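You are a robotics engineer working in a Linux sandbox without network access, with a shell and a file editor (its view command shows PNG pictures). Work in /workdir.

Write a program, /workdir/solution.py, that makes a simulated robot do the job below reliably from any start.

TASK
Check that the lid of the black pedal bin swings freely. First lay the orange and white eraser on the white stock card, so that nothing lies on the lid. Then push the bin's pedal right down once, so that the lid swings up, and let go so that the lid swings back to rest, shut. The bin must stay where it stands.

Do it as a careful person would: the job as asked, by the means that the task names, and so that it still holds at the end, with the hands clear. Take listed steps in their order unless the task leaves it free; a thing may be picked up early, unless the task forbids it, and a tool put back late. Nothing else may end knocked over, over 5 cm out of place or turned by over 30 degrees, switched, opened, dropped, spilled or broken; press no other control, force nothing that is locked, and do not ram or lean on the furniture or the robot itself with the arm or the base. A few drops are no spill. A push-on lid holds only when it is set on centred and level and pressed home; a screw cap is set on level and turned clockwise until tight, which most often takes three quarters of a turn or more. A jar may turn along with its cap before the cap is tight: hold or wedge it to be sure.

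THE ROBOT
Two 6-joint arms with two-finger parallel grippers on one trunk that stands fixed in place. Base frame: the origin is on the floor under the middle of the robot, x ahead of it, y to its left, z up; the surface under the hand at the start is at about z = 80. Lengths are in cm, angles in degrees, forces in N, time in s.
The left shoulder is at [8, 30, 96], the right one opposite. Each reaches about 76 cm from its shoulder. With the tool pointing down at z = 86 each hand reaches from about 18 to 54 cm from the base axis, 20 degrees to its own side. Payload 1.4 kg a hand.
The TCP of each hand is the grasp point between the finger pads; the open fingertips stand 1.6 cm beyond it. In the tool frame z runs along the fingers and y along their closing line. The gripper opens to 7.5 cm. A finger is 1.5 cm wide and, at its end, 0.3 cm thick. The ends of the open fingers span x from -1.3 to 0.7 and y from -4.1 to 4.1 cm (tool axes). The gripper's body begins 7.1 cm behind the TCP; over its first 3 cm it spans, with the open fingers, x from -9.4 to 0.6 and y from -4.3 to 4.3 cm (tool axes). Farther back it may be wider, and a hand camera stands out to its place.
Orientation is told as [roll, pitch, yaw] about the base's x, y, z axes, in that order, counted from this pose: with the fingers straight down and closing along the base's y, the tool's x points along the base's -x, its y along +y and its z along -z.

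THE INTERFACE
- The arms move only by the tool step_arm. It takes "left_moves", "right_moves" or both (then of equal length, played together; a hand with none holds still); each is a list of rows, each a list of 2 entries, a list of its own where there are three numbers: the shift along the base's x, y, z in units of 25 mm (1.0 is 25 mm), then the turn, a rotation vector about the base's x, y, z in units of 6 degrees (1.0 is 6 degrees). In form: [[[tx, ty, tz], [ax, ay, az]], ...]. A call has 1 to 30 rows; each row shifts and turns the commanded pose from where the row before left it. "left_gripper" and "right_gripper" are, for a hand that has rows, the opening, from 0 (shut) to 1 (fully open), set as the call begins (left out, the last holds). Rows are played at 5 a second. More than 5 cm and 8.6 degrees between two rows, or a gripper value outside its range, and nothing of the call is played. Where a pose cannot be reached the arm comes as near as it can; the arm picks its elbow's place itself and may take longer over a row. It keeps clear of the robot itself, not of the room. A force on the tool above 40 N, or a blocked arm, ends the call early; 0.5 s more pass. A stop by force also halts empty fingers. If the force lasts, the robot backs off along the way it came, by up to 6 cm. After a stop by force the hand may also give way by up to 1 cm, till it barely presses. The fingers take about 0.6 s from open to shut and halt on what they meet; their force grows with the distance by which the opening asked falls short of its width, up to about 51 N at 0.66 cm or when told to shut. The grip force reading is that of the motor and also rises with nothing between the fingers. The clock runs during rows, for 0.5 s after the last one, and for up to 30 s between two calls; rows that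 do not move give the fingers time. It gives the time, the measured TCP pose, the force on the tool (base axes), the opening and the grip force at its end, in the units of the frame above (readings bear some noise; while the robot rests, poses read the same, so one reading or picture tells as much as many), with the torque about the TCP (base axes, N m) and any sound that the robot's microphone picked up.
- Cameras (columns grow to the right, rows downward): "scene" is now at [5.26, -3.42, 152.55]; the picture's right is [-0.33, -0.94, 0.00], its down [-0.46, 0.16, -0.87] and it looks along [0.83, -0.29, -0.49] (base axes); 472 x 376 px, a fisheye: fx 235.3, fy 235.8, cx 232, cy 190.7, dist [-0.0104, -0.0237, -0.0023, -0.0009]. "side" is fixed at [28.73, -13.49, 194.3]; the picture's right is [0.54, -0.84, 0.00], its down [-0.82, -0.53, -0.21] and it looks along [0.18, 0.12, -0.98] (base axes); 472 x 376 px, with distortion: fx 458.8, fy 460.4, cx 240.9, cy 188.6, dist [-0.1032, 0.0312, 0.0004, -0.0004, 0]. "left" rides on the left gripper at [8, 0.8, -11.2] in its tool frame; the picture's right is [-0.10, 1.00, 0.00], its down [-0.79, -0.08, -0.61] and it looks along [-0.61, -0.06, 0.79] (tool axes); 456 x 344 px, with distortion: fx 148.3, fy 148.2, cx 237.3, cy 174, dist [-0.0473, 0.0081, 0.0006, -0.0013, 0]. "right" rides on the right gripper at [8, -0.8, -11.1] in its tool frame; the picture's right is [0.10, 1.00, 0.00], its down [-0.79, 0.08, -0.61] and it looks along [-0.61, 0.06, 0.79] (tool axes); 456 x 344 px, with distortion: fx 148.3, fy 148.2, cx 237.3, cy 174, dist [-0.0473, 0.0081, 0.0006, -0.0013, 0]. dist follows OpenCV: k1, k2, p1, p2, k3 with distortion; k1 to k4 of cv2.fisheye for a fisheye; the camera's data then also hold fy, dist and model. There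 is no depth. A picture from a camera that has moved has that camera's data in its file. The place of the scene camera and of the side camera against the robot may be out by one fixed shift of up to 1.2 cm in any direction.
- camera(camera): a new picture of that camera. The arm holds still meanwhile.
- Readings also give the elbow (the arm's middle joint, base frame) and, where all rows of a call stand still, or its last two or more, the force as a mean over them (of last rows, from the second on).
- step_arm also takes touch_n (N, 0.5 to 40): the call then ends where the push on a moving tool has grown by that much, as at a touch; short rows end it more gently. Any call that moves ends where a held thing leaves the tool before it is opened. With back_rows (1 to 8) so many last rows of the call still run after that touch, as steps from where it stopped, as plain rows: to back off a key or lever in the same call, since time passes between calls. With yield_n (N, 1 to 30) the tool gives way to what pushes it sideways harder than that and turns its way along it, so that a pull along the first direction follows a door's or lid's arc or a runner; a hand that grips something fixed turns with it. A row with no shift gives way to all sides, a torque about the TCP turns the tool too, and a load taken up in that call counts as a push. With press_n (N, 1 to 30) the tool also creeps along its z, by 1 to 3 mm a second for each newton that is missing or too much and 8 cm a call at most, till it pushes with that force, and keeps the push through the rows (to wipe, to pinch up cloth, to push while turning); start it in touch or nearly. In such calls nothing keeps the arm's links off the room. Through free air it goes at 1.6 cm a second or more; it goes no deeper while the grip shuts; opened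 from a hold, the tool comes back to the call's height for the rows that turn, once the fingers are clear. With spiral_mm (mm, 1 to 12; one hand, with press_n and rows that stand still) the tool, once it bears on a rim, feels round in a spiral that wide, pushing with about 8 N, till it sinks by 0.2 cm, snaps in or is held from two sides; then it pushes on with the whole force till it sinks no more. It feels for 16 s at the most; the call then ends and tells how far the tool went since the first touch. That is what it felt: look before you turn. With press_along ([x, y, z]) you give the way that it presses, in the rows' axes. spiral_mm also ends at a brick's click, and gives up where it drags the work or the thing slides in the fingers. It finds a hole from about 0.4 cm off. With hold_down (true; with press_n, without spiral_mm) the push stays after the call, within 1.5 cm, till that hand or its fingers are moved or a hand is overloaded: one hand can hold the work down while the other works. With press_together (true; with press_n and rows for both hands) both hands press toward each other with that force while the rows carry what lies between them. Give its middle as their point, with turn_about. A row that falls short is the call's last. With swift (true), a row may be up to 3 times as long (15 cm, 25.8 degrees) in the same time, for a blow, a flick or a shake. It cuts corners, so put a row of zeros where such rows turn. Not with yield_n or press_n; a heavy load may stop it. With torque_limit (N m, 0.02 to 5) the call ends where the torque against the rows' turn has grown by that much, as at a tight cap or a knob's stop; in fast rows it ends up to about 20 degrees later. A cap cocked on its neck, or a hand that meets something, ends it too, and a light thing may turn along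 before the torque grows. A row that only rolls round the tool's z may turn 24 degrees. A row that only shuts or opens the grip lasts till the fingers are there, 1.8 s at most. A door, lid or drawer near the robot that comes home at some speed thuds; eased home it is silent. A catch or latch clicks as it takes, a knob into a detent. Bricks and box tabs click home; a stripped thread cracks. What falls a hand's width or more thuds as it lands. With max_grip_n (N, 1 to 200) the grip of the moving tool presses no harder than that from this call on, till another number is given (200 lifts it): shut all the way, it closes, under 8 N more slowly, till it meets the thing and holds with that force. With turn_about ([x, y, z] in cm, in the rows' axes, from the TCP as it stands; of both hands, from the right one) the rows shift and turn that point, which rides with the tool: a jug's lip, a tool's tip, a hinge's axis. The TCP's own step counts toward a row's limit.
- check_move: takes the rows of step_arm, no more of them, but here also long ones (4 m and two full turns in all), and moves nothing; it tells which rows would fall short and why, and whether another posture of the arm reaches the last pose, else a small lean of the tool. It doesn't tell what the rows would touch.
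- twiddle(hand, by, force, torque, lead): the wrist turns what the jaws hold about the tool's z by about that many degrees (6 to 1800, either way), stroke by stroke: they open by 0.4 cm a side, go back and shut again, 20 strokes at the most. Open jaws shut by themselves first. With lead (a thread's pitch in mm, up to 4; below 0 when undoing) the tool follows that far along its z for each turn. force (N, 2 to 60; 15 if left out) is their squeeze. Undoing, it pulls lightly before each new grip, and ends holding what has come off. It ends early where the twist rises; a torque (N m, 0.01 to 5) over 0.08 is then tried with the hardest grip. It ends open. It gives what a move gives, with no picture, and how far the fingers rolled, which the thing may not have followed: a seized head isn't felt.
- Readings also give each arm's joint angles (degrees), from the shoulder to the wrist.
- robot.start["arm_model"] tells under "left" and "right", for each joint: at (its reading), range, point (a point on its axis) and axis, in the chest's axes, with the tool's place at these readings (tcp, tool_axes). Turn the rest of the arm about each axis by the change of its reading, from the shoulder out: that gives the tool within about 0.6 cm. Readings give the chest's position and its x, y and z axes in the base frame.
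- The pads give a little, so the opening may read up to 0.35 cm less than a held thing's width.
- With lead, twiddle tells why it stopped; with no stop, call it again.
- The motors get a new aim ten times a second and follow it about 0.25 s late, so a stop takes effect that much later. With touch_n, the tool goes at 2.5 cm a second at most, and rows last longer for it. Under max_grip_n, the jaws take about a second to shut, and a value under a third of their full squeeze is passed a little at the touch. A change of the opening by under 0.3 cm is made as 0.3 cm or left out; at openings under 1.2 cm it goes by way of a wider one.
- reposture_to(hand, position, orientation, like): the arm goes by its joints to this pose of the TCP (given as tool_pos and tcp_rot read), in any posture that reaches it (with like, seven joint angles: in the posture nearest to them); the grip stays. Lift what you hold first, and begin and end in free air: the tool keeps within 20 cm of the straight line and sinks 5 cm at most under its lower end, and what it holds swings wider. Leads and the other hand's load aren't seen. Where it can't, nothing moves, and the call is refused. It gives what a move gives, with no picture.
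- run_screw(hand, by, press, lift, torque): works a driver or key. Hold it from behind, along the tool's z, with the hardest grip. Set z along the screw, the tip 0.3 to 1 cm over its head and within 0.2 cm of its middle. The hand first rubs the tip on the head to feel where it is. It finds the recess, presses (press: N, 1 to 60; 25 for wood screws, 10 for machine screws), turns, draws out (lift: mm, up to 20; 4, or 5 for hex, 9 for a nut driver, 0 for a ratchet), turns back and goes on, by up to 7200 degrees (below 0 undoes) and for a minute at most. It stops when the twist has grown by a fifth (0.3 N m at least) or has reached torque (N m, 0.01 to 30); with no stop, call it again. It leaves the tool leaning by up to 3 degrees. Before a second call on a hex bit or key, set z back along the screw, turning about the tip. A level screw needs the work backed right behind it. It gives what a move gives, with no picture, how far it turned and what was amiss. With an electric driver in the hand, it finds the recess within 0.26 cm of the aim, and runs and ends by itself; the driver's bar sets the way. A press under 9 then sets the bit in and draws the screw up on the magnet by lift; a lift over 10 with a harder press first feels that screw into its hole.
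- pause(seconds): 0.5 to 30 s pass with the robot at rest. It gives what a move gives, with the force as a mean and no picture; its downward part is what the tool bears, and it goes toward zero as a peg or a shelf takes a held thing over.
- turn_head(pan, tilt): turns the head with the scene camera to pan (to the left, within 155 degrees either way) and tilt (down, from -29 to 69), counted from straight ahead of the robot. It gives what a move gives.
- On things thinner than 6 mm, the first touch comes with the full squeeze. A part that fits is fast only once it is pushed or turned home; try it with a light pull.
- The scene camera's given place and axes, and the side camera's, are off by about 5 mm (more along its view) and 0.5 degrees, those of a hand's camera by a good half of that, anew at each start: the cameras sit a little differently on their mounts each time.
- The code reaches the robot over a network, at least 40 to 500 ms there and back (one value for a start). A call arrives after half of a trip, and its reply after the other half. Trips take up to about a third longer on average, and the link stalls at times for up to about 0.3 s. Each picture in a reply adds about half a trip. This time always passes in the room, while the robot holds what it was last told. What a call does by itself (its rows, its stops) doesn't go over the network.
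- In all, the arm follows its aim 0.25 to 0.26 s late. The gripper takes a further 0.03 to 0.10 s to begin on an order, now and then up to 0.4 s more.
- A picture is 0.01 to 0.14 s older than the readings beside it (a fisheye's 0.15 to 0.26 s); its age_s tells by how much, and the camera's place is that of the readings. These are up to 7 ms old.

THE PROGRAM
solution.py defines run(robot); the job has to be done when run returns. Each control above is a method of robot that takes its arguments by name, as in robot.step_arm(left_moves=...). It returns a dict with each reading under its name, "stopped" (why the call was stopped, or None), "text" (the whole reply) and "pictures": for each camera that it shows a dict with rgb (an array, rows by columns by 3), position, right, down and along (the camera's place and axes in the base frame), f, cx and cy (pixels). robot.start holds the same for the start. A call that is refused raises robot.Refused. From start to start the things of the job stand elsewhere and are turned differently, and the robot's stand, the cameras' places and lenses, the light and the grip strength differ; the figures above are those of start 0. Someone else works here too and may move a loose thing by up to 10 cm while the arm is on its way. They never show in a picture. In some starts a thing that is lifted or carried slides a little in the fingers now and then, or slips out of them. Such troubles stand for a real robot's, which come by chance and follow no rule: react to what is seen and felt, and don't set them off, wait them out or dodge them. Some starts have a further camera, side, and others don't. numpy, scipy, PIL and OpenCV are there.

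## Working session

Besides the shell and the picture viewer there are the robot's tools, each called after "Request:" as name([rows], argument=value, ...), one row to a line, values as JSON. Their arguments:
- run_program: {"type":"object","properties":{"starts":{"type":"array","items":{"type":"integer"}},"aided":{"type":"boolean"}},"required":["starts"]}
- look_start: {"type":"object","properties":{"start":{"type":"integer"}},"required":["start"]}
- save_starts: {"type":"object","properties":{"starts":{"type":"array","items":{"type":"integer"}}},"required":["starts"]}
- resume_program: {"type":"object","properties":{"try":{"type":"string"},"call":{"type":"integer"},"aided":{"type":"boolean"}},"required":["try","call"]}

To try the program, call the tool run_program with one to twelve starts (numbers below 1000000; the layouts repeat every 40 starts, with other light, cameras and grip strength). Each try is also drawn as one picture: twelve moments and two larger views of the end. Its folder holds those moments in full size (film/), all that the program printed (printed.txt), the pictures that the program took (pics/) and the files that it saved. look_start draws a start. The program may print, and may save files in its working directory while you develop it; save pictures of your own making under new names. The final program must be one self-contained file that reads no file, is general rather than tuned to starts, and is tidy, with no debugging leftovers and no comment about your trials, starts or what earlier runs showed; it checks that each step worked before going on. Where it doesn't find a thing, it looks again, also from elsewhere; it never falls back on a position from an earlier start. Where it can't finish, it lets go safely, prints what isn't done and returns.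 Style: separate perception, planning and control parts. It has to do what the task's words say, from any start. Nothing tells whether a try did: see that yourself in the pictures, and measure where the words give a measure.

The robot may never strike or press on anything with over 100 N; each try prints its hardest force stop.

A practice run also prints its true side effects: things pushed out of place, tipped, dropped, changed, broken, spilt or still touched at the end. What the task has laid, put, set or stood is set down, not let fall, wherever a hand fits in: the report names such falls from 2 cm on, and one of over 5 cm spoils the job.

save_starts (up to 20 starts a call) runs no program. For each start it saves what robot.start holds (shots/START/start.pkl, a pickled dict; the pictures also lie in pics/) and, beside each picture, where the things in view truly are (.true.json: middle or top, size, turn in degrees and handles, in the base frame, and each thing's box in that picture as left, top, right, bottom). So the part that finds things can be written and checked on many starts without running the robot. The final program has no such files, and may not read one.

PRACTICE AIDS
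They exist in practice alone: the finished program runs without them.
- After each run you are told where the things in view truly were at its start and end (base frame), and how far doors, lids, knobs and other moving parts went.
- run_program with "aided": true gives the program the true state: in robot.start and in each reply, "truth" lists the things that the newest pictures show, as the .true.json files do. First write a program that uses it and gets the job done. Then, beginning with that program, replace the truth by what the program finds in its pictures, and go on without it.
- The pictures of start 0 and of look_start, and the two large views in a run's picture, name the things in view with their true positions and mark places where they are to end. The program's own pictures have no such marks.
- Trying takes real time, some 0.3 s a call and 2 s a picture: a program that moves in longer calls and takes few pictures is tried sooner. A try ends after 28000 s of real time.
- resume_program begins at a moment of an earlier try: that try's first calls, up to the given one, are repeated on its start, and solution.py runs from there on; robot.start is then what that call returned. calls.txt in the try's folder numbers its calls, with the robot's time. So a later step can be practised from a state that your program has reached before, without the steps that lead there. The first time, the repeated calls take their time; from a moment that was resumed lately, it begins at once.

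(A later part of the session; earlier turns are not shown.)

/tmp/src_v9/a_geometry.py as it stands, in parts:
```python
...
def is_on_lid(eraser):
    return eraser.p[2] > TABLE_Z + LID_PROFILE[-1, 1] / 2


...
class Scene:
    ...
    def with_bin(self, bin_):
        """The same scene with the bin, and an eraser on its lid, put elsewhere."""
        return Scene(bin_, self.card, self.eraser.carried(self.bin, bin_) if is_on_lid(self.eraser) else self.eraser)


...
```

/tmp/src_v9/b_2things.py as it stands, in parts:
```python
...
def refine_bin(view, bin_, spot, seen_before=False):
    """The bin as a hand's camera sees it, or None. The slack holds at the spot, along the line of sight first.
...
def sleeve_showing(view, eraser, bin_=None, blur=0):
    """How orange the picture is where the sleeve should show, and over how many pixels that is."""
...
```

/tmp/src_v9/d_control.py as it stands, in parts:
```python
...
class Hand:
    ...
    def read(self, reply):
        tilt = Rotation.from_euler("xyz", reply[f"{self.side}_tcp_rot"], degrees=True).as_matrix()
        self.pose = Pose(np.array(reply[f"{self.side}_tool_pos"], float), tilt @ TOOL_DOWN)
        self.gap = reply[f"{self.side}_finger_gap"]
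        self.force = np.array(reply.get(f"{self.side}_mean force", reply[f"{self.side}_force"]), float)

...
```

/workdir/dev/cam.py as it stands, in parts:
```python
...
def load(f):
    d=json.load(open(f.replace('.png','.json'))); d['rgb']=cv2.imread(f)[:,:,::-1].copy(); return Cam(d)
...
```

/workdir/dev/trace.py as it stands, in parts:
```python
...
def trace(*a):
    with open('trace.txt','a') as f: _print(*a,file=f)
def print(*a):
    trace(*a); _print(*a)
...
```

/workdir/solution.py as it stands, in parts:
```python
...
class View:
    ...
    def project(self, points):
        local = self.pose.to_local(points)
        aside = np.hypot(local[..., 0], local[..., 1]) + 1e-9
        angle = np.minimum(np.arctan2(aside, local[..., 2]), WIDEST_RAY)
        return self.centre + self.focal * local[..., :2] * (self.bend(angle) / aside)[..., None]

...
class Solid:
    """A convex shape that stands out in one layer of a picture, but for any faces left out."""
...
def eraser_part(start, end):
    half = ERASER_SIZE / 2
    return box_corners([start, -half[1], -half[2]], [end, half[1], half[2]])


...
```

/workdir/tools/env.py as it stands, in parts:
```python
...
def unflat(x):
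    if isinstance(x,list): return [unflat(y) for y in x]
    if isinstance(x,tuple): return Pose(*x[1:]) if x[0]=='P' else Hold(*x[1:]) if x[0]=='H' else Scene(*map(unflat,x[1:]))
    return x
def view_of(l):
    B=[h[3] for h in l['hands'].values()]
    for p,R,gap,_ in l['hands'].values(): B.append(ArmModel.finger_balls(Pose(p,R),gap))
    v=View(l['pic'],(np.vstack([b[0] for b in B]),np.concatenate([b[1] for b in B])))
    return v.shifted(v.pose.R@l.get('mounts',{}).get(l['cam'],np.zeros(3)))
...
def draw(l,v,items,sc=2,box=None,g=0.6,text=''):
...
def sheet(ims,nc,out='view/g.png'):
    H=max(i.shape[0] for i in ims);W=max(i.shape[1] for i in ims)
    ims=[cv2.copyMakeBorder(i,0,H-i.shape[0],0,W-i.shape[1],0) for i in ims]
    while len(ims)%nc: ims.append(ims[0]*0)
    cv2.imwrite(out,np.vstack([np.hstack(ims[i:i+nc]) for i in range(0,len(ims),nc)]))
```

View /workdir/view/g.png

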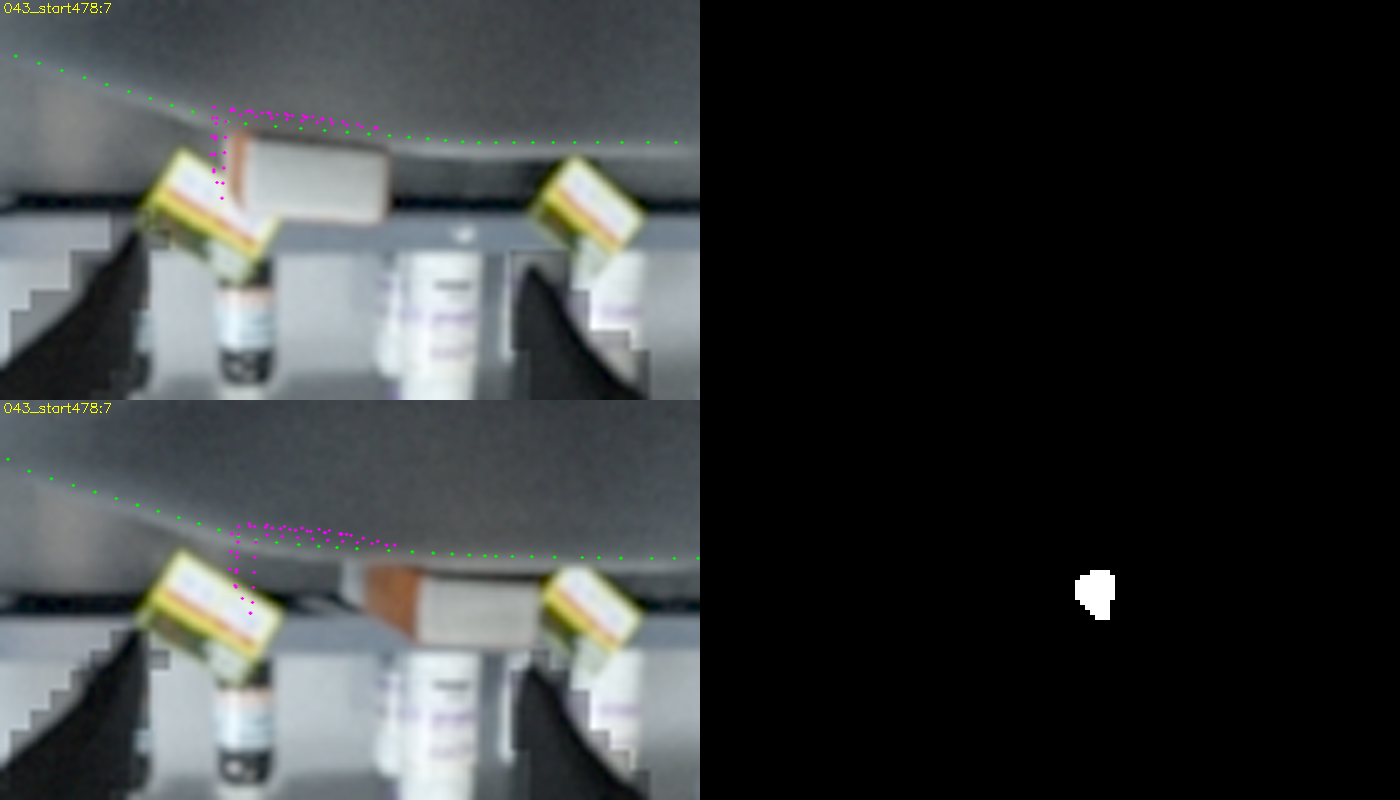

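```bash
cd /workdir; cat > tools/n2.py <<'E'
exec(open('tools/env.py').read())
from multiprocessing import Pool
def work(f):
    out=[]
    try: LL=pickle.load(open(f,'rb'))
    except Exception as e: return out
    for i,l in enumerate(LL):
        if 'hands' not in l or l['tag']!='look_at_eraser' or not l.get('args'): continue
        try: sc=unflat(l['args'])[0]
        except Exception: continue
        if not isinstance(sc,Scene) or not is_on_lid(sc.eraser): continue
        l['id']=f.split('/')[1]+f':{i}'
        v=view_of(l)
        s=sc.with_bin(refine_bin(v,sc.bin,sc.eraser.p,seen_before=True) or sc.bin)
        d=np.linalg.norm(l['hands'][l['cam']][0]-s.eraser.p)
        t=l['truth'].get('eraser')
        first=[x['truth'].get('eraser') for x in LL[:i] if x.get('tag')=='survey' and x['truth'].get('eraser')]
        moved=None if not(t and first) else float(np.linalg.norm(np.array(t['centre'])-first[-1]['centre']))
        out.append(dict(l=l,bin=flat_(s.bin),er=flat_(s.eraser),d=d,moved=moved,ss=sleeve_showing(v,s.eraser,s.bin,3)))
    return out
def flat_(p): return ('P',p.p,p.R)
if __name__=='__main__':
    with Pool(8) as p: R=sum(p.map(work,sorted(glob.glob('runs/*/log.pkl'))),[])
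    pickle.dump(R,open('/tmp/lastlooks.pkl','wb'))
    print(len(R), sum(r['d']<5 for r in R))
    N=[r for r in R if r['d']<5]
    print('area<=80 near',sum(r['ss'][1]<=80 for r in N),'far',sum(r['ss'][1]<=80 for r in R if r['d']>=5))
    for r in R:
        if r['moved'] and r['moved']>0.8: print(r['l']['id'],round(r['d'],1),round(r['moved'],1),np.round(r['ss'],2))
E
nproc; time python3 tools/n2.py; grep -n "HOVER_HEIGHT\|READY_HEIGHT" src/c_planning*.py | head; grep -n "def above" -A16 src/c_planning*.py
```

```text
2
src/c_planning.py:14:HOVER_HEIGHT, READY_HEIGHT = 7.0, 2.2
src/c_planning2.py:113:        if height < HOVER_HEIGHT:
src/c_planning2.py:125:        return all(self.above(pose, heading, height) for height in (READY_HEIGHT, HOVER_HEIGHT))
src/c_planning2.py:129:        hover, options = self.above(grasp.pose, grasp.heading, HOVER_HEIGHT), []
src/c_planning2.py:228:            postures = [self.arm.posture(pose.shifted(z * UP)) for z in (-PEDAL_TRAVEL, 0, READY_HEIGHT)]
src/c_planning2.py:111:    def above(self, pose, heading, height):
src/c_planning2.py-112-        """A pose so much higher, and as far back as the arm needs; None if there is none."""
src/c_planning2.py-113-        if height < HOVER_HEIGHT:
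src/c_planning2.py-114-            ways, needed = [level(heading)], min(0.3, self.room(pose))
src/c_planning2.py-115-        else:
src/c_planning2.py-116-            ways, needed = [level(heading), level(heading_of(pose.p - self.arm.base))], 4.0
src/c_planning2.py-117-        for back, way in product((0.0, 0.3, 0.6, 1.0, 1.4, 1.8), ways):
src/c_planning2.py-118-            higher = pose.shifted(height * (UP - back * way))
src/c_planning2.py-119-            posture = self.arm.posture(higher)
src/c_planning2.py-120-            if posture and posture.spare_reach > REACH_RESERVE + 0.1 * height and self.room(higher) > needed:
src/c_planning2.py-121-                return higher
src/c_planning2.py-122-        return None
src/c_planning2.py-123-
src/c_planning2.py-124-    def is_approachable(self, pose, heading):
src/c_planning2.py-125-        return all(self.above(pose, heading, height) for height in (READY_HEIGHT, HOVER_HEIGHT))
src/c_planning2.py-126-
src/c_planning2.py-127-    def lookout(self, grasp, head):multiprocessing.pool.RemoteTraceback: 
"""
Traceback (most recent call last):
  File "/workdir/tools/n2.py", line 15, in work
    d=np.linalg.norm(l['hands'][l['cam']][0]-s.eraser.p)
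                     ~~~~~~~~~~^^^^^^^^^^
KeyError: 'scene'
"""

The above exception was the direct cause of the following exception:

Traceback (most recent call last):
  File "/workdir/tools/n2.py", line 23, in <module>
    with Pool(8) as p: R=sum(p.map(work,sorted(glob.glob('runs/*/log.pkl'))),[])
                             ~~~~~^^^^^^^^^^^^^^^^^^^^^^^^^^^^^^^^^^^^^^^^^^
KeyError: 'scene'

real	1m46.080s
user	3m15.901s
sys	0m3.041s
```

```bash
cd /workdir; sed -i "s/if 'hands' not in l or l\['tag'\]!='look_at_eraser'/if 'hands' not in l or l['cam'] not in ('left','right') or l['tag']!='look_at_eraser'/; s/Pool(8)/Pool(2)/" tools/n2.py; time python3 tools/n2.py
```

```text
306 118
area<=80 near 92 far 89
011_start9:4 3.8 3.1 [0. 0.]
020_start13:4 6.7 3.0 [ 0.   55.16]
021_start46:4 3.2 3.1 [ 0.07 28.66]
021_start57:4 4.2 3.1 [ 0.   10.87]
023_start65:7 3.5 3.1 [  0.26 207.57]
024_start68:5 3.3 2.1 [0. 0.]
024_start97:5 4.2 3.1 [ 0.05 49.28]
040_start2:7 3.0 3.0 [  0.12 175.25]
real	2m23.717s
user	4m13.976s
sys	0m2.481s
```

```bash
cd /workdir; cmp solution.py /tmp/solution_041.py && echo "solution.py = final build"; cat > tools/n3.py <<'E'
exec(open('tools/env.py').read())
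R=[r for r in pickle.load(open('/tmp/lastlooks.pkl','rb')) if r['d']<5]
a,b=int(sys.argv[1]),int(sys.argv[2])
ims=[]
for r in R[a:b]:
    l=r['l']; v=view_of(l); e=unflat(r['er']); B=unflat(r['bin'])
    u=v.project(e.p).astype(int)
    box=[Solid(eraser_part(-3.1,3.1),'white',24)]
    ims.append(draw(l,v,[(box,e,(255,0,255))],sc=2,box=(u[0]-55,u[1]-25,u[0]+55,u[1]+25),text=f"{l['id'].replace('_start','_')} {r['moved'] and round(r['moved'],1)}"))
sheet(ims,6)
E
python3 tools/n3.py 58 118
```

```text
solution.py = final build
```

View /workdir/view/g.png

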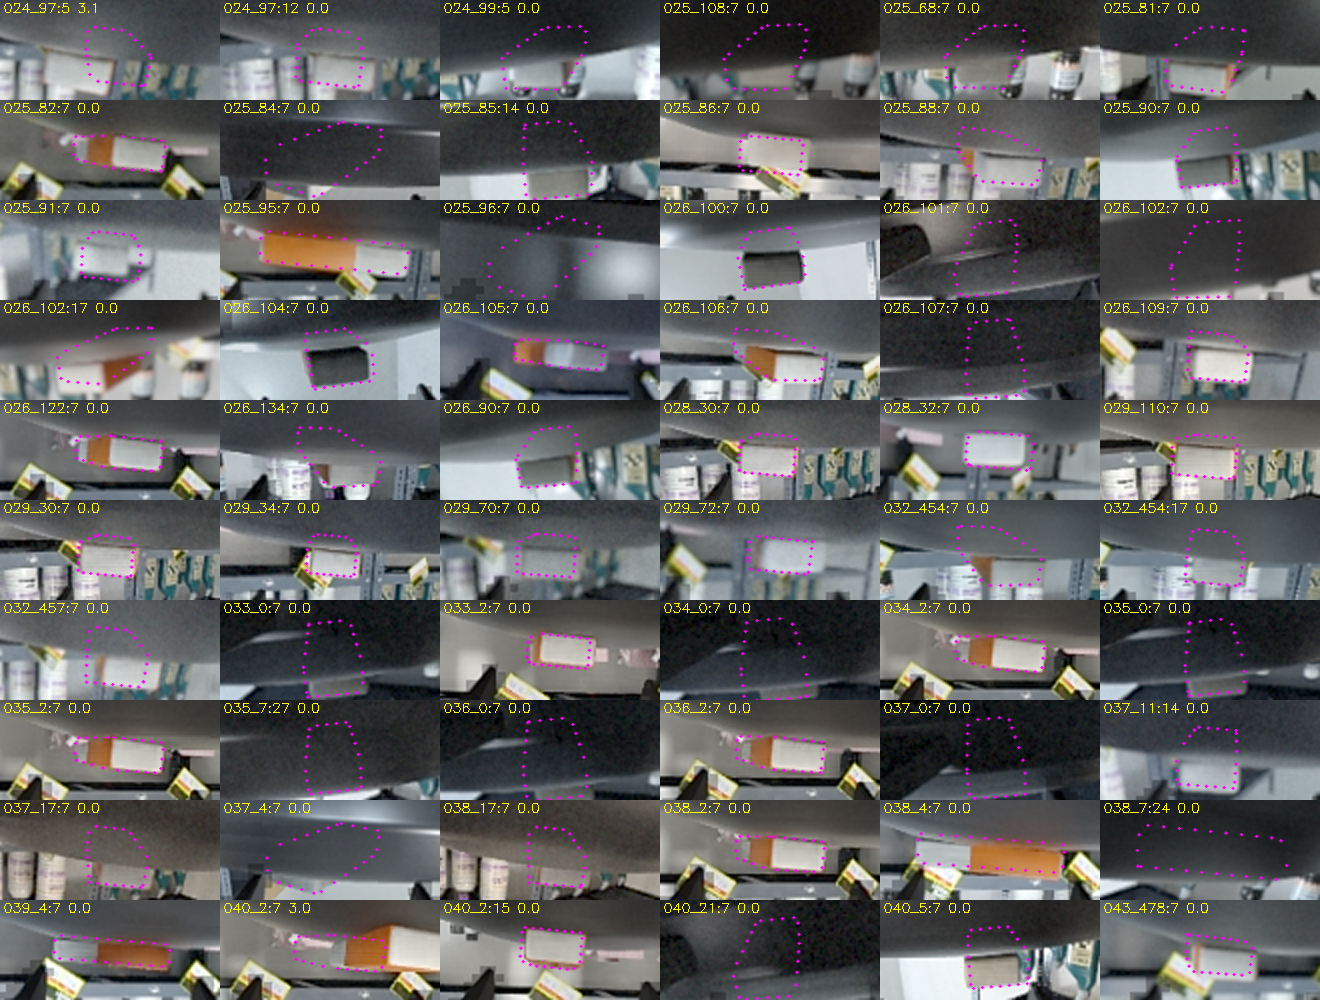

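```bash
cd /workdir; python3 - <<'E'
import glob,re
rows=[]
for f in sorted(glob.glob('runs/0[2-4]*/trace.txt')):
    L=open(f).read().split('\n')
    for i,l in enumerate(L):
        if 'orange_from_above' in l and i and 'look_at_eraser' in L[i-1]:
            vals=re.findall(r'(\d+\.\d)/(\d+\.\d)',l)
            first=[x for x in L[:i] if 'choose_grasp' in x][-1]
            rows.append((f.split('/')[1],vals,re.sub(r'\s+',' ',first)[20:52],re.sub(r'\s+',' ',L[i+1])[:40]))
for r in rows: print(r[0].replace('_start','_'),' '.join('/'.join(v) for v in r[1]),'|',r[2],'|',r[3][:28] if 'land' not in r[3] else '')
E
```

```text
023_54 1.0/0.0 1.2/0.0 | ght c2.1 h25 l80 a1.3 W [ 61.5 - | 
023_57 0.0/0.0 5.3/0.0 | ght c2.2 h43 l80 a2.0 W [ 58.9 - | 
023_58 1.9/0.0 6.8/0.0 | ght c1.8 h55 l83 a2.0 W [ 60.1 - | 
023_59 0.0/0.0 5.0/0.0 | eft c3.3 h-13 l77 a1.3 W [ 53.8  | 
023_60 2.7/0.0 7.7/0.0 | ft c0.9 h-61 l77 a0.1 W [ 52.1 - | 
023_61 1.4/0.0 9.7/0.0 | ft c1.7 h-27 l89 a1.4 W [ 57.9 - | 
023_62 0.3/0.0 0.0/0.0 | ft c1.2 h-26 l83 a0.7 W [ 59.3 - | 
023_63 0.0/0.0 9.3/0.0 | ft c1.0 h-29 l80 a0.1 W [ 53.1 - | 
023_64 1.6/0.0 10.6/0.0 | ft c1.0 h-79 l77 a0.1 W [ 49.6 - | 
023_65 0.0/0.0 9.6/0.0 | eft c1.3 h-24 l77 a1.3 W [ 48.6  | 
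023_66 0.0/0.0 0.4/0.0 | ght c1.8 h33 l74 a1.2 W [ 56.2 - | 
023_67 1.0/0.0 10.8/0.0 | ft c1.2 h-57 l86 a0.2 W [ 54.9 - | 
024_103 0.0/0.0 | ft c1.1 h-27 l80 a0.7 W [ 53.3 - | 
024_68 0.0/0.0 | ft c1.9 h-24 l83 a1.3 W [ 54.7 - |  !! 30.6 stopped in row 6 (l
024_68 0.0/0.0 | ight c27.2 h19 l80 a2.6 W SWEEP  | 
024_69 0.0/0.0 | ght c0.7 h45 l71 a0.6 W [ 54.8 - | 
024_80 0.0/0.0 | ft c1.2 h-25 l86 a0.8 W [ 57.6 - | 
024_83 0.0/0.0 | ght c3.4 h66 l89 a-0.0 L [ 61.9  | 
024_87 3.3/0.0 | ight c6.5 h59 l83 a2.0 W SWEEP [ | 
024_87 0.0/0.0 | ight c4.5 h-17 l74 a0.4 L [ 56.2 | 
024_89 0.9/0.0 | ght c3.7 h25 l77 a2.0 W SWEEP [  | 
024_92 1.3/0.0 | ight c4.3 h-29 l89 a2.7 W [ 58.1 | 
024_92 1.0/0.0 | ight c4.3 h-29 l89 a2.1 W [ 59.8 | 
024_93 4.4/0.0 | ght c7.9 h52 l86 a2.1 W SWEEP [  | 
024_93 6.8/0.0 | ight c3.9 h53 l86 a2.1 W [ 62.5  | 
024_94 0.0/0.0 | ght c1.7 h34 l77 a1.3 W [ 59.9 - | 
024_97 2.6/2.6 | ght c1.7 h38 l80 a2.0 W [ 59. -5 |  35.2 rise gap 7.49 E[60.4, 
024_97 0.0/0.0 | ight c1.2 h42 l77 a0.1 W [ 58.8  | 
024_99 0.0/0.0 | ft c1.7 h-11 l80 a0.1 W [ 55.3 - | 
025_108 0.0/0.0 10.4/0.0 | ft c1.8 h-25 l83 a1.3 W [ 55.6 - | 
025_68 0.0/0.0 7.9/0.0 | ft c1.9 h-24 l83 a1.3 W [ 54.7 - | 
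025_81 0.0/0.0 9.1/0.0 | ght c1.0 h63 l77 a0.1 W [ 55.6 - | 
025_82 3.2/0.0 5.3/0.0 | ght c0.8 h18 l62 a-0.2 W [ 51.7  | 
025_84 3.1/0.0 8.8/0.0 | ght c2.4 h77 l83 a0.1 W [ 56. -1 | 
025_85 0.0/0.0 11.4/0.0 | eft c1.2 h-53 l77 a0.1 W [ 53.7  | 
025_86 0.0/0.0 7.9/0.0 | ght c0.6 h-3 l65 a-0.1 W [ 52.8  | 
025_88 0.0/0.0 8.5/0.0 | ght c1.1 h30 l74 a0.6 W [ 59. -9 | 
025_90 2.2/0.0 7.9/0.0 | ft c1.2 h-36 l80 a1.3 W [ 49.2 - | 
025_91 6.2/0.0 11.1/0.0 | ght c0.9 h67 l77 a0.7 W [ 52. -1 | 
025_95 6.9/0.0 8.5/0.0 | ght c2.2 h27 l68 a-0.3 L [ 55.9  | 
025_96 9.7/0.0 11.1/0.0 | ght c2.9 h67 l86 a0.8 W [ 61.3 - | 
026_100 0.6/0.0 7.9/0.0 | ft c0.9 h-60 l77 a0.1 W [ 52.6 - | 
026_101 0.8/0.0 10.0/0.0 | ft c1.6 h-26 l89 a1.4 W [ 57.8 - | 
026_102 0.6/0.0 4.3/0.0 | ft c1.2 h-27 l83 a0.7 W [ 59.9 - | 
026_102 0.0/0.0 2.9/0.0 | eft c2.9 h-19 l83 a0.7 W [ 58.6  | 
026_104 2.9/0.0 10.3/0.0 | ft c1.0 h-78 l77 a0.1 W [ 50.3 - | 
026_105 1.4/0.0 0.0/0.0 | ght c1.8 h12 l62 a0.4 W [ 50.9 - | 
026_106 0.0/0.0 0.6/0.0 | ght c1.8 h33 l74 a1.2 W [ 55.2 - | 
026_107 0.0/0.0 11.1/0.0 | ft c1.1 h-57 l86 a0.2 W [ 54.2 - | 
026_109 4.2/0.0 7.6/0.0 | ght c0.7 h50 l74 a0.6 W [ 54.4 - | 
026_122 3.4/0.0 3.0/0.0 | ght c0.8 h18 l62 a-0.2 W [ 51.9  | 
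026_133 5.5/0.0 10.9/0.0 | ght c5.6 h61 l89 a2.1 W SWEEP [  | 
026_133 7.5/0.0 11.4/0.0 | ight c3.4 h64 l89 a2.1 W [ 61.5  | 
026_134 0.0/0.0 0.2/0.0 | ght c1.9 h34 l77 a1.3 W [ 60.3 - | 
026_90 1.6/0.0 7.9/0.0 | ft c1.2 h-37 l80 a1.3 W [ 49.2 - | 
028_30 0.0/0.0 0.0/0.0 | ght c0.6 h48 l68 a-0.1 W [ 54.4  | 
028_32 0.0/0.0 2.8/0.0 | ght c0.5 h43 l62 a-0.2 W [ 50.1  | 
029_110 0.0/0.0 9.7/0.0 | ght c0.7 h48 l71 a-0.0 W [ 55.7  | 
029_30 0.0/0.0 0.0/0.0 | ght c0.6 h47 l68 a-0.1 W [ 54.4  | 
029_34 0.0/0.0 3.2/0.0 | ght c1.7 h41 l74 a1.9 W [ 55.8 - | 
029_70 0.0/0.0 2.8/0.0 | ght c0.7 h56 l71 a-0.0 W [ 54.2  | 
029_72 0.2/0.0 5.5/0.0 | ght c0.6 h50 l65 a-0.1 W [ 50.4  | 
032_454 0.0/0.0 6.7/0.0 | ght c2.0 h34 l77 a1.3 W [ 60.6 - | 
032_454 0.0/0.0 7.9/0.0 | ight c2.7 h29 l80 a2.0 W [ 60.5  | 
032_457 0.0/0.0 9.0/0.0 | ght c2.4 h44 l83 a2.0 W [ 59.8 - | 
033_0 0.0/0.0 10.1/0.0 | ft c1.1 h-24 l83 a0.7 W [ 56.8 - | 
033_2 4.4/0.0 1.3/0.0 | ght c0.8 h11 l62 a0.4 W [ 52.1 - | 
033_7 4.5/0.0 11.8/0.0 | ft c3.3 h-66 l89 a1.4 W [ 57. -1 | 
033_7 0.0/0.0 11.9/0.0 | eft c3.6 h-50 l89 a2.1 W [ 55. - | 
034_0 0.0/0.0 10.0/0.0 | ft c1.1 h-24 l83 a0.7 W [ 56.8 - | 
034_2 4.0/0.0 1.0/0.0 | ght c0.8 h18 l62 a-0.2 W [ 52.8  | 
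034_7 0.9/0.0 8.4/0.0 | ight c5.3 h60 l80 a2.0 W SWEEP [ | 
034_7 0.0/0.0 0.6/0.0 | ight c4.2 h-27 l80 a-0.1 L [ 56. | 
035_0 0.0/0.0 10.0/0.0 | ft c1.1 h-24 l83 a0.7 W [ 56.8 - | 
035_2 3.6/0.0 1.1/0.0 | ght c0.8 h18 l62 a-0.2 W [ 52.8  | 
035_7 4.1/0.0 11.6/0.0 | ft c3.3 h-66 l89 a1.4 W [ 56.9 - | 
035_7 0.0/0.0 12.2/0.0 | eft c3.5 h-55 l89 a2.1 W [ 55. - | 
035_7 1.4/0.0 12.1/0.0 | eft c2.5 h-50 l86 a2.1 W [ 53.9  | 
036_0 0.0/0.0 10.1/0.0 | ft c1.1 h-24 l83 a0.7 W [ 56.8 - | 
036_2 3.4/0.0 0.9/0.0 | ght c0.8 h18 l62 a-0.2 W [ 52.9  | 
036_7 5.4/0.0 11.6/0.0 | ft c3.3 h-66 l89 a1.4 W [ 56.9 - | 
036_7 6.2/0.0 12.6/0.0 | eft c3.6 h-56 l89 a2.1 W [ 55.4  | 
037_0 0.0/0.0 10.0/0.0 | ft c1.1 h-24 l86 a0.2 W [ 57.3 - | 
037_11 3.6/0.0 11.8/0.0 | ight c1.3 h68 l77 a0.7 W [ 52.4  | 
037_17 0.0/0.0 8.4/0.0 | ght c2.5 h42 l83 a2.0 W [ 60.1 - | 
037_4 3.8/0.0 9.6/0.0 | ght c2.2 h76 l80 a0.1 W [ 53.8 - | 
038_17 0.0/0.0 9.4/0.0 | ght c2.5 h42 l83 a2.0 W [ 60.1 - | 
038_2 3.1/0.0 1.6/0.0 | ght c0.8 h17 l62 a-0.2 W [ 52.9  | 
038_4 7.8/0.0 2.3/0.0 | ght c2.2 h14 l62 a-0.4 L [ 53.7  | 
038_7 1.3/0.0 7.3/0.0 | ight c5.4 h60 l80 a2.0 W SWEEP [ | 
038_7 0.0/0.0 4.5/0.0 | ight c4.5 h-28 l80 a-0.1 L [ 56. | 
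039_4 3.1/0.0 0.4/0.0 | ght c2.2 h14 l62 a-0.4 L [ 53.8  | 
039_7 3.8/0.0 11.5/0.0 | ft c3.2 h-66 l89 a1.4 W [ 57. -1 | 
039_7 2.3/0.0 12.0/0.0 | eft c3.5 h-50 l89 a2.1 W [ 54.8  | 
040_13 4.2/0.0 9.6/0.0 | ght c6.8 h56 l89 a0.8 W [ 63.3 - | 
040_13 3.2/0.0 9.4/0.0 | ight c4.0 h56 l86 a2.1 W [ 62.1  | 
040_2 5.7/0.0 4.5/0.0 | ight c0.4 h1 l59 a-0.2 W [ 49.2  | 
040_21 2.5/0.0 6.8/0.0 | ft c1.5 h-26 l86 a0.8 W [ 57.5 - | 
040_5 0.0/0.0 8.0/0.0 | ft c0.9 h-53 l80 a0.1 W [ 54.7 - | 
043_478 2.5/0.0 2.2/0.0 | ght c0.7 h12 l65 a-0.1 W [ 55.5  | 
```

```bash
cd /workdir; python3 - <<'E'
from PIL import Image
import numpy as np
W=Image.new('RGB',(4*350,2*350))
def crop(f,c): 
    im=Image.open(f).convert('RGB').crop((c[0]-35,c[1]-35,c[0]+35,c[1]+35)).resize((350,350),Image.BICUBIC)
    return Image.fromarray((255*(np.array(im)/255.)**0.6).astype(np.uint8))
for j,d in enumerate(('runs/042_start478/pics/','runs/043_start478/pics/')):
    import glob
    S=sorted(glob.glob(d+'*_scene.png')); D=sorted(glob.glob(d+'*_side.png'))
    for i,(f,c) in enumerate(((S[3],(255,140)),(S[4],(255,140)),(D[2],(325,140)),(D[3],(325,140)))):
        W.paste(crop(f,c),(i*350,j*350))
W.save('view/g.png')
E
```

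```text
(no output)
```

View /workdir/view/g.png

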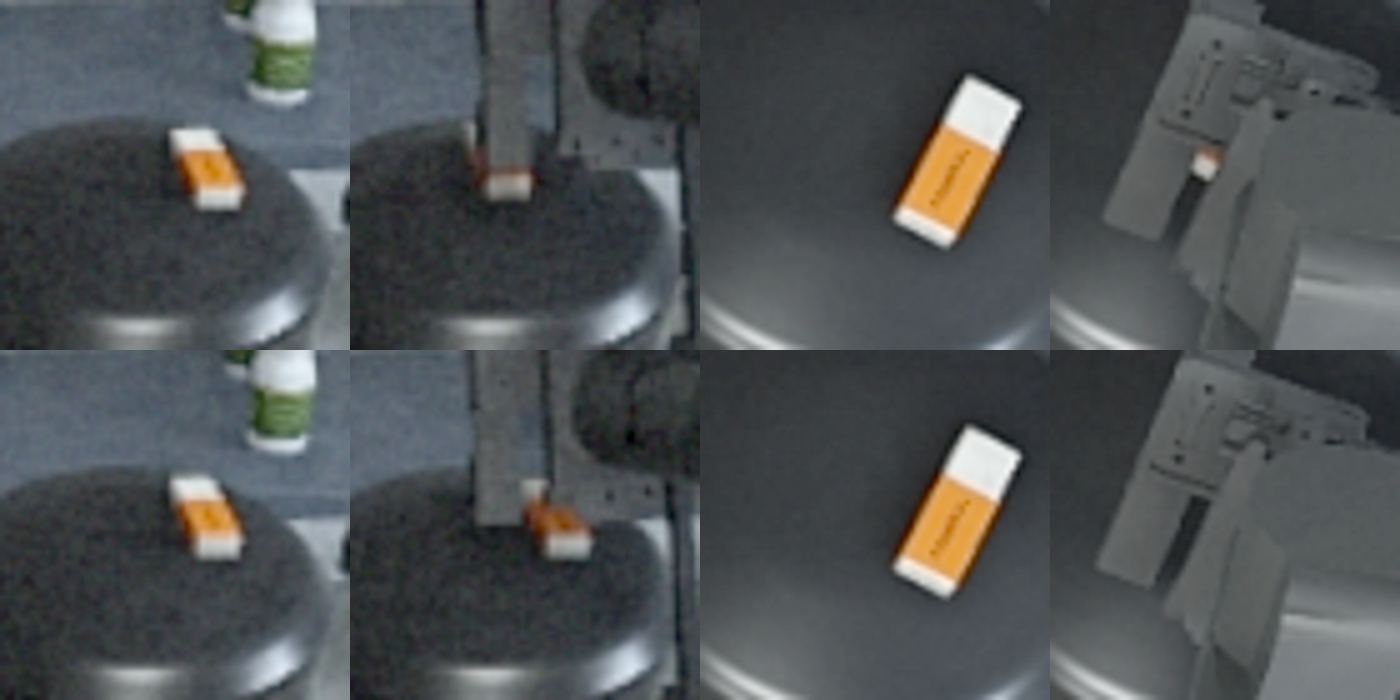

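```bash
cd /workdir; sed -n 1,150p src/c_planning2.py
```

```text
@dataclass(frozen=True)
class Placing:
    """How a hand sets the eraser down: it comes down along poses, the last with the eraser flat."""
    poses: list
    eraser: Pose
    heading: float
    lean: float
    cost: float


@dataclass(frozen=True)
class Grasp:
    """How a hand takes the eraser: across its width or, where it must, from end to end.

    With a sweep the fingers don't shut: one of them pushes the eraser's near end that far, into line with them.
    With a roll they set it down again at once, on its next face.
    """
    pose: Pose
    heading: float
    hold: Hold
    sweep: np.ndarray
    cost: float
    roll: Placing = None


def shortfall(value, wanted):
    return max(0.0, wanted - value)


def leans_over_the_table(swing):
    """Low down the wrist stays near the arm's own line, so that it keeps off what stands around."""
    return [lean for lean in range(0, 49, 6) if np.sin(np.radians(lean)) * np.radians(abs(swing)) < 0.3]


def straddle(skew, shift, wanted):
    """How far aside of the eraser's middle to centre the fingers, as near to wanted as may be; and their room."""
    outline = np.vstack([chain([-1, s, 0], [1, s, 0], 13) for s in (-1, 1)]) * ERASER_SIZE / 2
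    outline = outline @ turn_by(skew * UP)
    aside = outline[outline[:, 0] < max(shift, -1.0) + 1.5, 1]
    middle, room = (aside.max() + aside.min()) / 2, (FULL_GAP - np.ptp(aside)) / 2
    play = max(0.0, room - FINGER_ROOM)
    return float(np.clip(wanted, middle - play, middle + play)), room


def bite(skew, shift):
    """How far the fingertips reach past the corner of the eraser that they meet."""
    return shift + abs(ERASER_SIZE * [1, -1, 0] / 2 @ level(abs(skew)))


def tactic(skew, shift, place):
    """How to go at an eraser that lies so far ahead of and aside from the lid's middle.

    Gives how far aside of it the fingers come down, how far aside they then sweep, and the cost. They push it
    up the dome rather than down. Where they might miss its corner, they only sweep it into line.
    """
    askew, depth = abs(wrap(skew, 90)), bite(skew, shift)
    advance = bite(0, 0) - bite(askew, 0)
    if depth > 1.2 + 0.036 * askew:
        aside, room = straddle(skew, shift, np.clip(-place[1], -1.0, 1.0))
        sweep, drift, danger = 0.0, aside, 1.5
        cost = 0.45 * shortfall(depth, 3.4) + shortfall(depth, 2.0) + 0.015 * askew
    elif askew > 12 and depth > 0.6:
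        way = -np.sign(skew)
        aside, room = straddle(skew, shift, way * FULL_GAP)
        sweep, drift, danger = way * SWEEP_END - aside, way * 0.026 * askew, 4.0
        cost = SWEEP_COST + 0.8 * shortfall(depth, 1.8)
    else:
        return 0.0, 0.0, np.inf
    radius = np.hypot(place[0] + advance, abs(place[1] + drift) + AIM_ERROR)
    return aside, sweep, cost + 0.8 * shortfall(room, 2.0) + danger * shortfall(CROWN_RADIUS - 0.4, radius)


def distance_to_line(points, start, end):
    way = end - start
    part = np.clip((points - start) @ way / (way @ way), 0, 1)
    return np.linalg.norm(points - start - part[:, None] * way, axis=1)


class Planner:
    """Poses and routes for one arm, clear of the bin, the table, the other arm and the robot's stand."""

    def __init__(self, arm, bin_, other_balls, gap=FULL_GAP):
        self.arm, self.bin, self.other_balls, self.gap = arm, bin_, other_balls, gap

    def room(self, pose):
        """The least distance from the arm to anything at this pose; -inf if it is out of reach."""
        posture = self.arm.posture(pose, reserve=0.3)
        if posture is None:
            return -np.inf
        centres, radii = balls = self.arm.balls(posture, self.gap)
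        others, other_radii = self.other_balls
        apart = np.linalg.norm(centres[:, None] - others, axis=2) - radii[:, None] - other_radii
        camera, camera_radii = self.arm.camera_balls(pose)
        from_stand = distance_to_box(camera, ROBOT_STAND) - camera_radii
        return min(clearance(self.bin, balls), apart.min() - ARM_SPACING, from_stand.min() - STAND_SPACING)

    def strain(self, pose):
        """How tight a pose with the fingertips on a surface is; inf if it won't do."""
        posture = self.arm.posture(pose)
        if posture is None:
            return np.inf
        room = min(clearance(self.bin, self.arm.camera_balls(pose)),
                   clearance(self.bin, self.arm.link_balls(posture)))
        if room < 0.2 or self.room(pose) < -0.3:
            return np.inf
        return (shortfall(room, 2.4) + shortfall(room, 1.2) + 0.35 * shortfall(posture.spare_reach, 3.5)
                + 0.05 * shortfall(posture.spare_angle, 15))

    def above(self, pose, heading, height):
        """A pose so much higher, and as far back as the arm needs; None if there is none."""
        if height < HOVER_HEIGHT:
            ways, needed = [level(heading)], min(0.3, self.room(pose))
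        else:
            ways, needed = [level(heading), level(heading_of(pose.p - self.arm.base))], 4.0
        for back, way in product((0.0, 0.3, 0.6, 1.0, 1.4, 1.8), ways):
            higher = pose.shifted(height * (UP - back * way))
            posture = self.arm.posture(higher)
            if posture and posture.spare_reach > REACH_RESERVE + 0.1 * height and self.room(higher) > needed:
                return higher
        return None

    def is_approachable(self, pose, heading):
        return all(self.above(pose, heading, height) for height in (READY_HEIGHT, HOVER_HEIGHT))

    def lookout(self, grasp, head):
        """A pose behind the grasp, with the whole lid in the hand's view and the eraser in the head's."""
        hover, options = self.above(grasp.pose, grasp.heading, HOVER_HEIGHT), []
        for angle, back in product(range(-60, 61, 30), range(0, 21, 4)):
            pose = hover.shifted(-back * level(grasp.heading + angle))
            posture = self.arm.posture(pose)
            if posture and self.room(pose) > 4.0:
                sight = (self.bin.p - pose.to_base(self.arm.camera_in_tool))[:2]
                centres, radii = joined([self.arm.balls(posture, self.gap), self.arm.finger_balls(pose, self.gap)])
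                hides = (distance_to_line(centres, head, grasp.pose.p) - radii).min() < 4.5
                options.append((0.05 * back + 0.5 * shortfall(np.linalg.norm(sight), LOOKOUT_RANGE) + 1.5 * hides
                                + 0.05 * shortfall(20, abs(wrap(heading_of(sight) - grasp.heading))), pose))
        return min(options, key=lambda option: option[0])[1]

    def peek(self):
        """A pose high beside the bin, from which the hand's camera sees past it; or None."""
        for aside, back, lean in product((24, 30), (6, 12, 18), (40, 50)):
            point = self.bin.p + [-back, np.sign(self.arm.base[1]) * aside, PEEK_HEIGHT]
            pose = Pose(point, aim(heading_of(point - self.arm.base), lean))
            if self.arm.posture(pose) and self.room(pose) > TRAVEL_MARGINS[0]:
                return pose
        return None

    def grasps(self, eraser, skew, shift, heading):
```

```bash
cd /workdir; sed -n 1,175p src/c_planning.py; cat tools/ed.py
```

```text
# ======================================================================================
# Planning
# ======================================================================================

TOOL_DOWN = np.diag([-1.0, 1.0, -1.0])
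FULL_GAP = 7.5
FINGERTIP = np.array([0.5, 0.0, 1.6])
SHUT_TIP = np.array([0.1, 0.0, 1.6])
PADS = np.array([0.0, 0.0, 0.6])
BEST_LEAN = 36
BACK_LEAN, FORWARD_LEANS, ROLLING_SWING = -33, (45, 39), 80
HOVER_HEIGHT, READY_HEIGHT = 7.0, 2.2
LOOKOUT_RANGE, PEEK_HEIGHT = 25.0, 30.0
FINGER_ROOM, AIM_ERROR = 1.4, 0.6
LANDING_SKID = 0.35
SWEEP_COST, SWEEP_END = 2.0, 3.9
REST_REACH, REST_TURN, REST_Z = 27.0, 18.0, 100.0
REACH_RESERVE = 0.8
JOINT_RESERVE = 4.0
TRAVEL_MARGINS = (5.0, 3.0, 1.0)
ARM_SPACING = 3.0
ROBOT_STAND, STAND_SPACING = np.array([(-50.0, -60.0, 0.0), (16.0, 60.0, 80.0)]), 7.2

# The fingers' skew to the eraser's length, and how far their tips reach beyond its middle.
GRASP_STYLES = [*product(range(-45, 46, 9), (0.8, 0.2, -0.4, -1.1, -1.7)), (90, 1.0), (90, 0.4)]


def aim(heading, lean, roll=0.0):
    """Tool axes that lean from straight down toward a heading, then roll about the fingers."""
    return turn_by(heading * UP) @ turn_by([0, -lean, 0]) @ TOOL_DOWN @ turn_by(roll * UP)


def standing_on(spot, axes):
    """The tool with its fingertips on the table and its pads over the spot."""
    tip = FINGERTIP * [np.sign(-axes[2, 0]), 1, 1]
    return Pose(spot - np.append((axes @ PADS)[:2], (axes @ tip)[2]), axes)


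def chain(start, end, count):
    return np.linspace(np.asarray(start, float), np.asarray(end, float), count)


class ArmModel:
    """Closed-form kinematics of one arm, and its shape as a set of balls."""

    def __init__(self, start, side):
        model = start["arm_model"][side]
        joints = [i for i, (low, high) in enumerate(model["range"]) if high > low]
        points = np.array(model["point"])[joints] + start["chest position"]
        axes = np.array(model["axis"])[joints]
        tool = Pose(np.array(model["tcp"]) + start["chest position"], np.array(model["tool_axes"]).T)
        self.side = side
        self.limits = np.array(model["range"])[joints]
        self.base = np.array([*points[0, :2], points[1, 2]])
        self.shoulder_offset = np.linalg.norm(points[1] - self.base)
        self.upper, self.fore = np.linalg.norm(np.diff(points[1:4], axis=0), axis=1)
        bend = np.arccos(unit(points[2] - points[1]) @ unit(points[3] - points[2]))
        self.straight_elbow = model["at"][joints[2]] - np.degrees(bend)
        wrist = points[4] + axes[4] * ((points[5] - points[4]) @ axes[4])
        self.wrist_in_tool = tool.to_local(wrist)
        self.wrist_link = np.linalg.norm(wrist - points[3])
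        self.camera_in_tool = tool.to_local(start["pictures"][side]["position"])
        outward = np.sign(self.base[1]) * REST_TURN
        self.rest = Pose(self.base * [1, 1, 0] + REST_REACH * level(outward) + REST_Z * UP, aim(outward, 20))

    def posture(self, pose, reserve=1.0):
        """The arm's joints at a tool pose, or None where it doesn't reach it with a reserve."""
        wrist = pose.to_base(self.wrist_in_tool)
        out = unit((wrist - self.base) * [1, 1, 0])
        across = np.cross(UP, out)
        fingers = pose.R[:, 2]
        link = unit(fingers - across * (fingers @ across))
        swing_axis = np.cross(link, across)
        shoulder = self.base + self.shoulder_offset * out
        knuckle = wrist - self.wrist_link * link
        span = np.linalg.norm(knuckle - shoulder)
        spare = self.upper + self.fore - span
        if spare < reserve * REACH_RESERVE or span < 12.0:
            return None
        inner = np.arccos(min(1.0, (self.upper ** 2 + span ** 2 - self.fore ** 2) / (2 * self.upper * span)))
        first = np.arctan2((knuckle - shoulder) @ out, (knuckle - shoulder)[2]) - inner
        elbow = shoulder + self.upper * (np.sin(first) * out + np.cos(first) * UP)
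        second = np.arctan2((knuckle - elbow) @ out, (knuckle - elbow)[2])
        bend = wrap(np.degrees(second - first)) + self.straight_elbow
        pitch = wrap(np.degrees(np.arctan2(link @ out, link[2]) - first) - bend)
        swing = 90 + np.degrees(np.arcsin(fingers @ across))
        roll = np.degrees(np.arctan2(swing_axis @ pose.R[:, 1], -swing_axis @ pose.R[:, 0]))
        angles = np.array([heading_of(out), np.degrees(first), bend, pitch, swing, roll])
        room = np.minimum(angles - self.limits[:, 0], self.limits[:, 1] - angles).min()
        if room < reserve * JOINT_RESERVE:
            return None
        tube = np.radians(self.straight_elbow) + second
        tube_start = knuckle - 0.97 * self.fore * (np.sin(tube) * out + np.cos(tube) * UP)
        return Posture(pose, angles, spare, room, shoulder, elbow, tube_start, knuckle, wrist, swing_axis)

    def within_reach(self, pose):
        """The pose, drawn in toward the shoulder as far as the arm needs."""
        inward = unit(self.base - pose.to_base(self.wrist_in_tool))
        nearer = (pose.shifted(pull * inward) for pull in np.arange(0, 3, 0.2))
        return next((other for other in nearer if self.posture(other, reserve=0.25)), pose)

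    def camera_balls(self, pose):
        x, y, z = self.camera_in_tool
        centres = np.vstack([[x + 0.7, y, z - 1.0], chain([0, y, z - 1.1], [x - 1, y, z - 1.1], 5)])
        return pose.to_base(centres), np.array([1.65] + [0.8] * 5)

    @staticmethod
    def gripper_balls(pose, gap):
        """The gripper without the ends of its fingers."""
        half = gap / 2
        fingers = [(x, s * (half + y), z, r) for s in (-1, 1) for x, y, z, r in (
            (-0.4, 0.8, -3.5, 1.0), (-0.7, 1.3, -6.0, 1.3), (-3.0, 0.8, -3.5, 1.0),
            (-4.4, 1.3, -6.0, 1.3), (-8.3, 1.3, -6.5, 1.2))]
        plate = [(x, y, -8.0, 1.3) for x in (-0.6, -4.4, -8.2) for y in (-3.2, 0, 3.2)]
        motors = [(-4.4, 0, z, 3.3) for z in (-11, -14, -17)] + [(-8.0, 0, -10.5, 2.0)]
        balls = np.array(fingers + plate + motors)
        return pose.to_base(balls[:, :3]), balls[:, 3]

    @staticmethod
    def finger_balls(pose, gap):
        """The ends of the fingers."""
        balls = np.array([(x, s * (gap / 2 + y), z, r) for s in (-1, 1) for x, y, z, r in (
            (0.0, 0.3, 1.1, 0.6), (-0.2, 0.5, 0.0, 0.8), (-0.3, 0.7, -1.6, 1.0))])
        return pose.to_base(balls[:, :3]), balls[:, 3]

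    @staticmethod
    def link_balls(posture):
        motor = [posture.wrist + along * posture.swing_axis for along in (4.5, 7.5)]
        centres = np.vstack([motor, [posture.knuckle], chain(posture.tube_start, posture.knuckle, 8),
                             chain(posture.shoulder, posture.elbow, 5)])
        return centres, np.array([3.8] * 2 + [4.3] + [3.7] * 8 + [4.5] * 5)

    def balls(self, posture, gap):
        return joined([self.camera_balls(posture.pose), self.gripper_balls(posture.pose, gap),
                       self.link_balls(posture)])


@dataclass(frozen=True)
class Posture:
    pose: Pose
    angles: np.ndarray
    spare_reach: float
    spare_angle: float
    shoulder: np.ndarray
    elbow: np.ndarray
    tube_start: np.ndarray
    knuckle: np.ndarray
    wrist: np.ndarray
    swing_axis: np.ndarray


def distance_to_box(points, box):
    beyond = np.maximum(box[0] - points, points - box[1])
    return np.linalg.norm(np.maximum(beyond, 0), axis=1) + np.minimum(beyond.max(axis=1), 0)


def distance_to_bin(bin_, points, with_pedal=True):
    local = bin_.to_local(points)
    section = np.column_stack([np.hypot(local[:, 0], local[:, 1]), local[:, 2]])
    outline = np.vstack([LID_PROFILE, [(BIN_RADIUS, -5.0)]])
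    edges = np.diff(outline, axis=0)
    offsets = section[:, None] - outline[:-1]
    part = np.clip((offsets * edges).sum(2) / (edges ** 2).sum(1), 0, 1)
    distance = np.linalg.norm(offsets - part[..., None] * edges, axis=2).min(1)
    inside = (section[:, 0] < BIN_RADIUS) & (section[:, 1] < np.interp(section[:, 0], *LID_PROFILE.T))
    distance = np.minimum(np.where(inside, -distance, distance), distance_to_box(local, LID_TAB))
    return np.minimum(distance, distance_to_box(local, PEDAL)) if with_pedal else distance


def clearance(bin_, balls, with_pedal=True):
    centres, radii = balls
    return float((np.minimum(distance_to_bin(bin_, centres, with_pedal), centres[:, 2] - TABLE_Z) - radii).min())
def edit(f,*pairs):
    s=open(f).read()
    for a,b in zip(pairs[::2],pairs[1::2]):
        if isinstance(a,tuple):
            i=s.index(a[0]); j=s.index(a[1],i) if a[1] else len(s); s=s[:i]+b+s[j:]
        else:
            assert a in s,(f,a); s=s.replace(a,b)
    open(f,'w').write(s)
```

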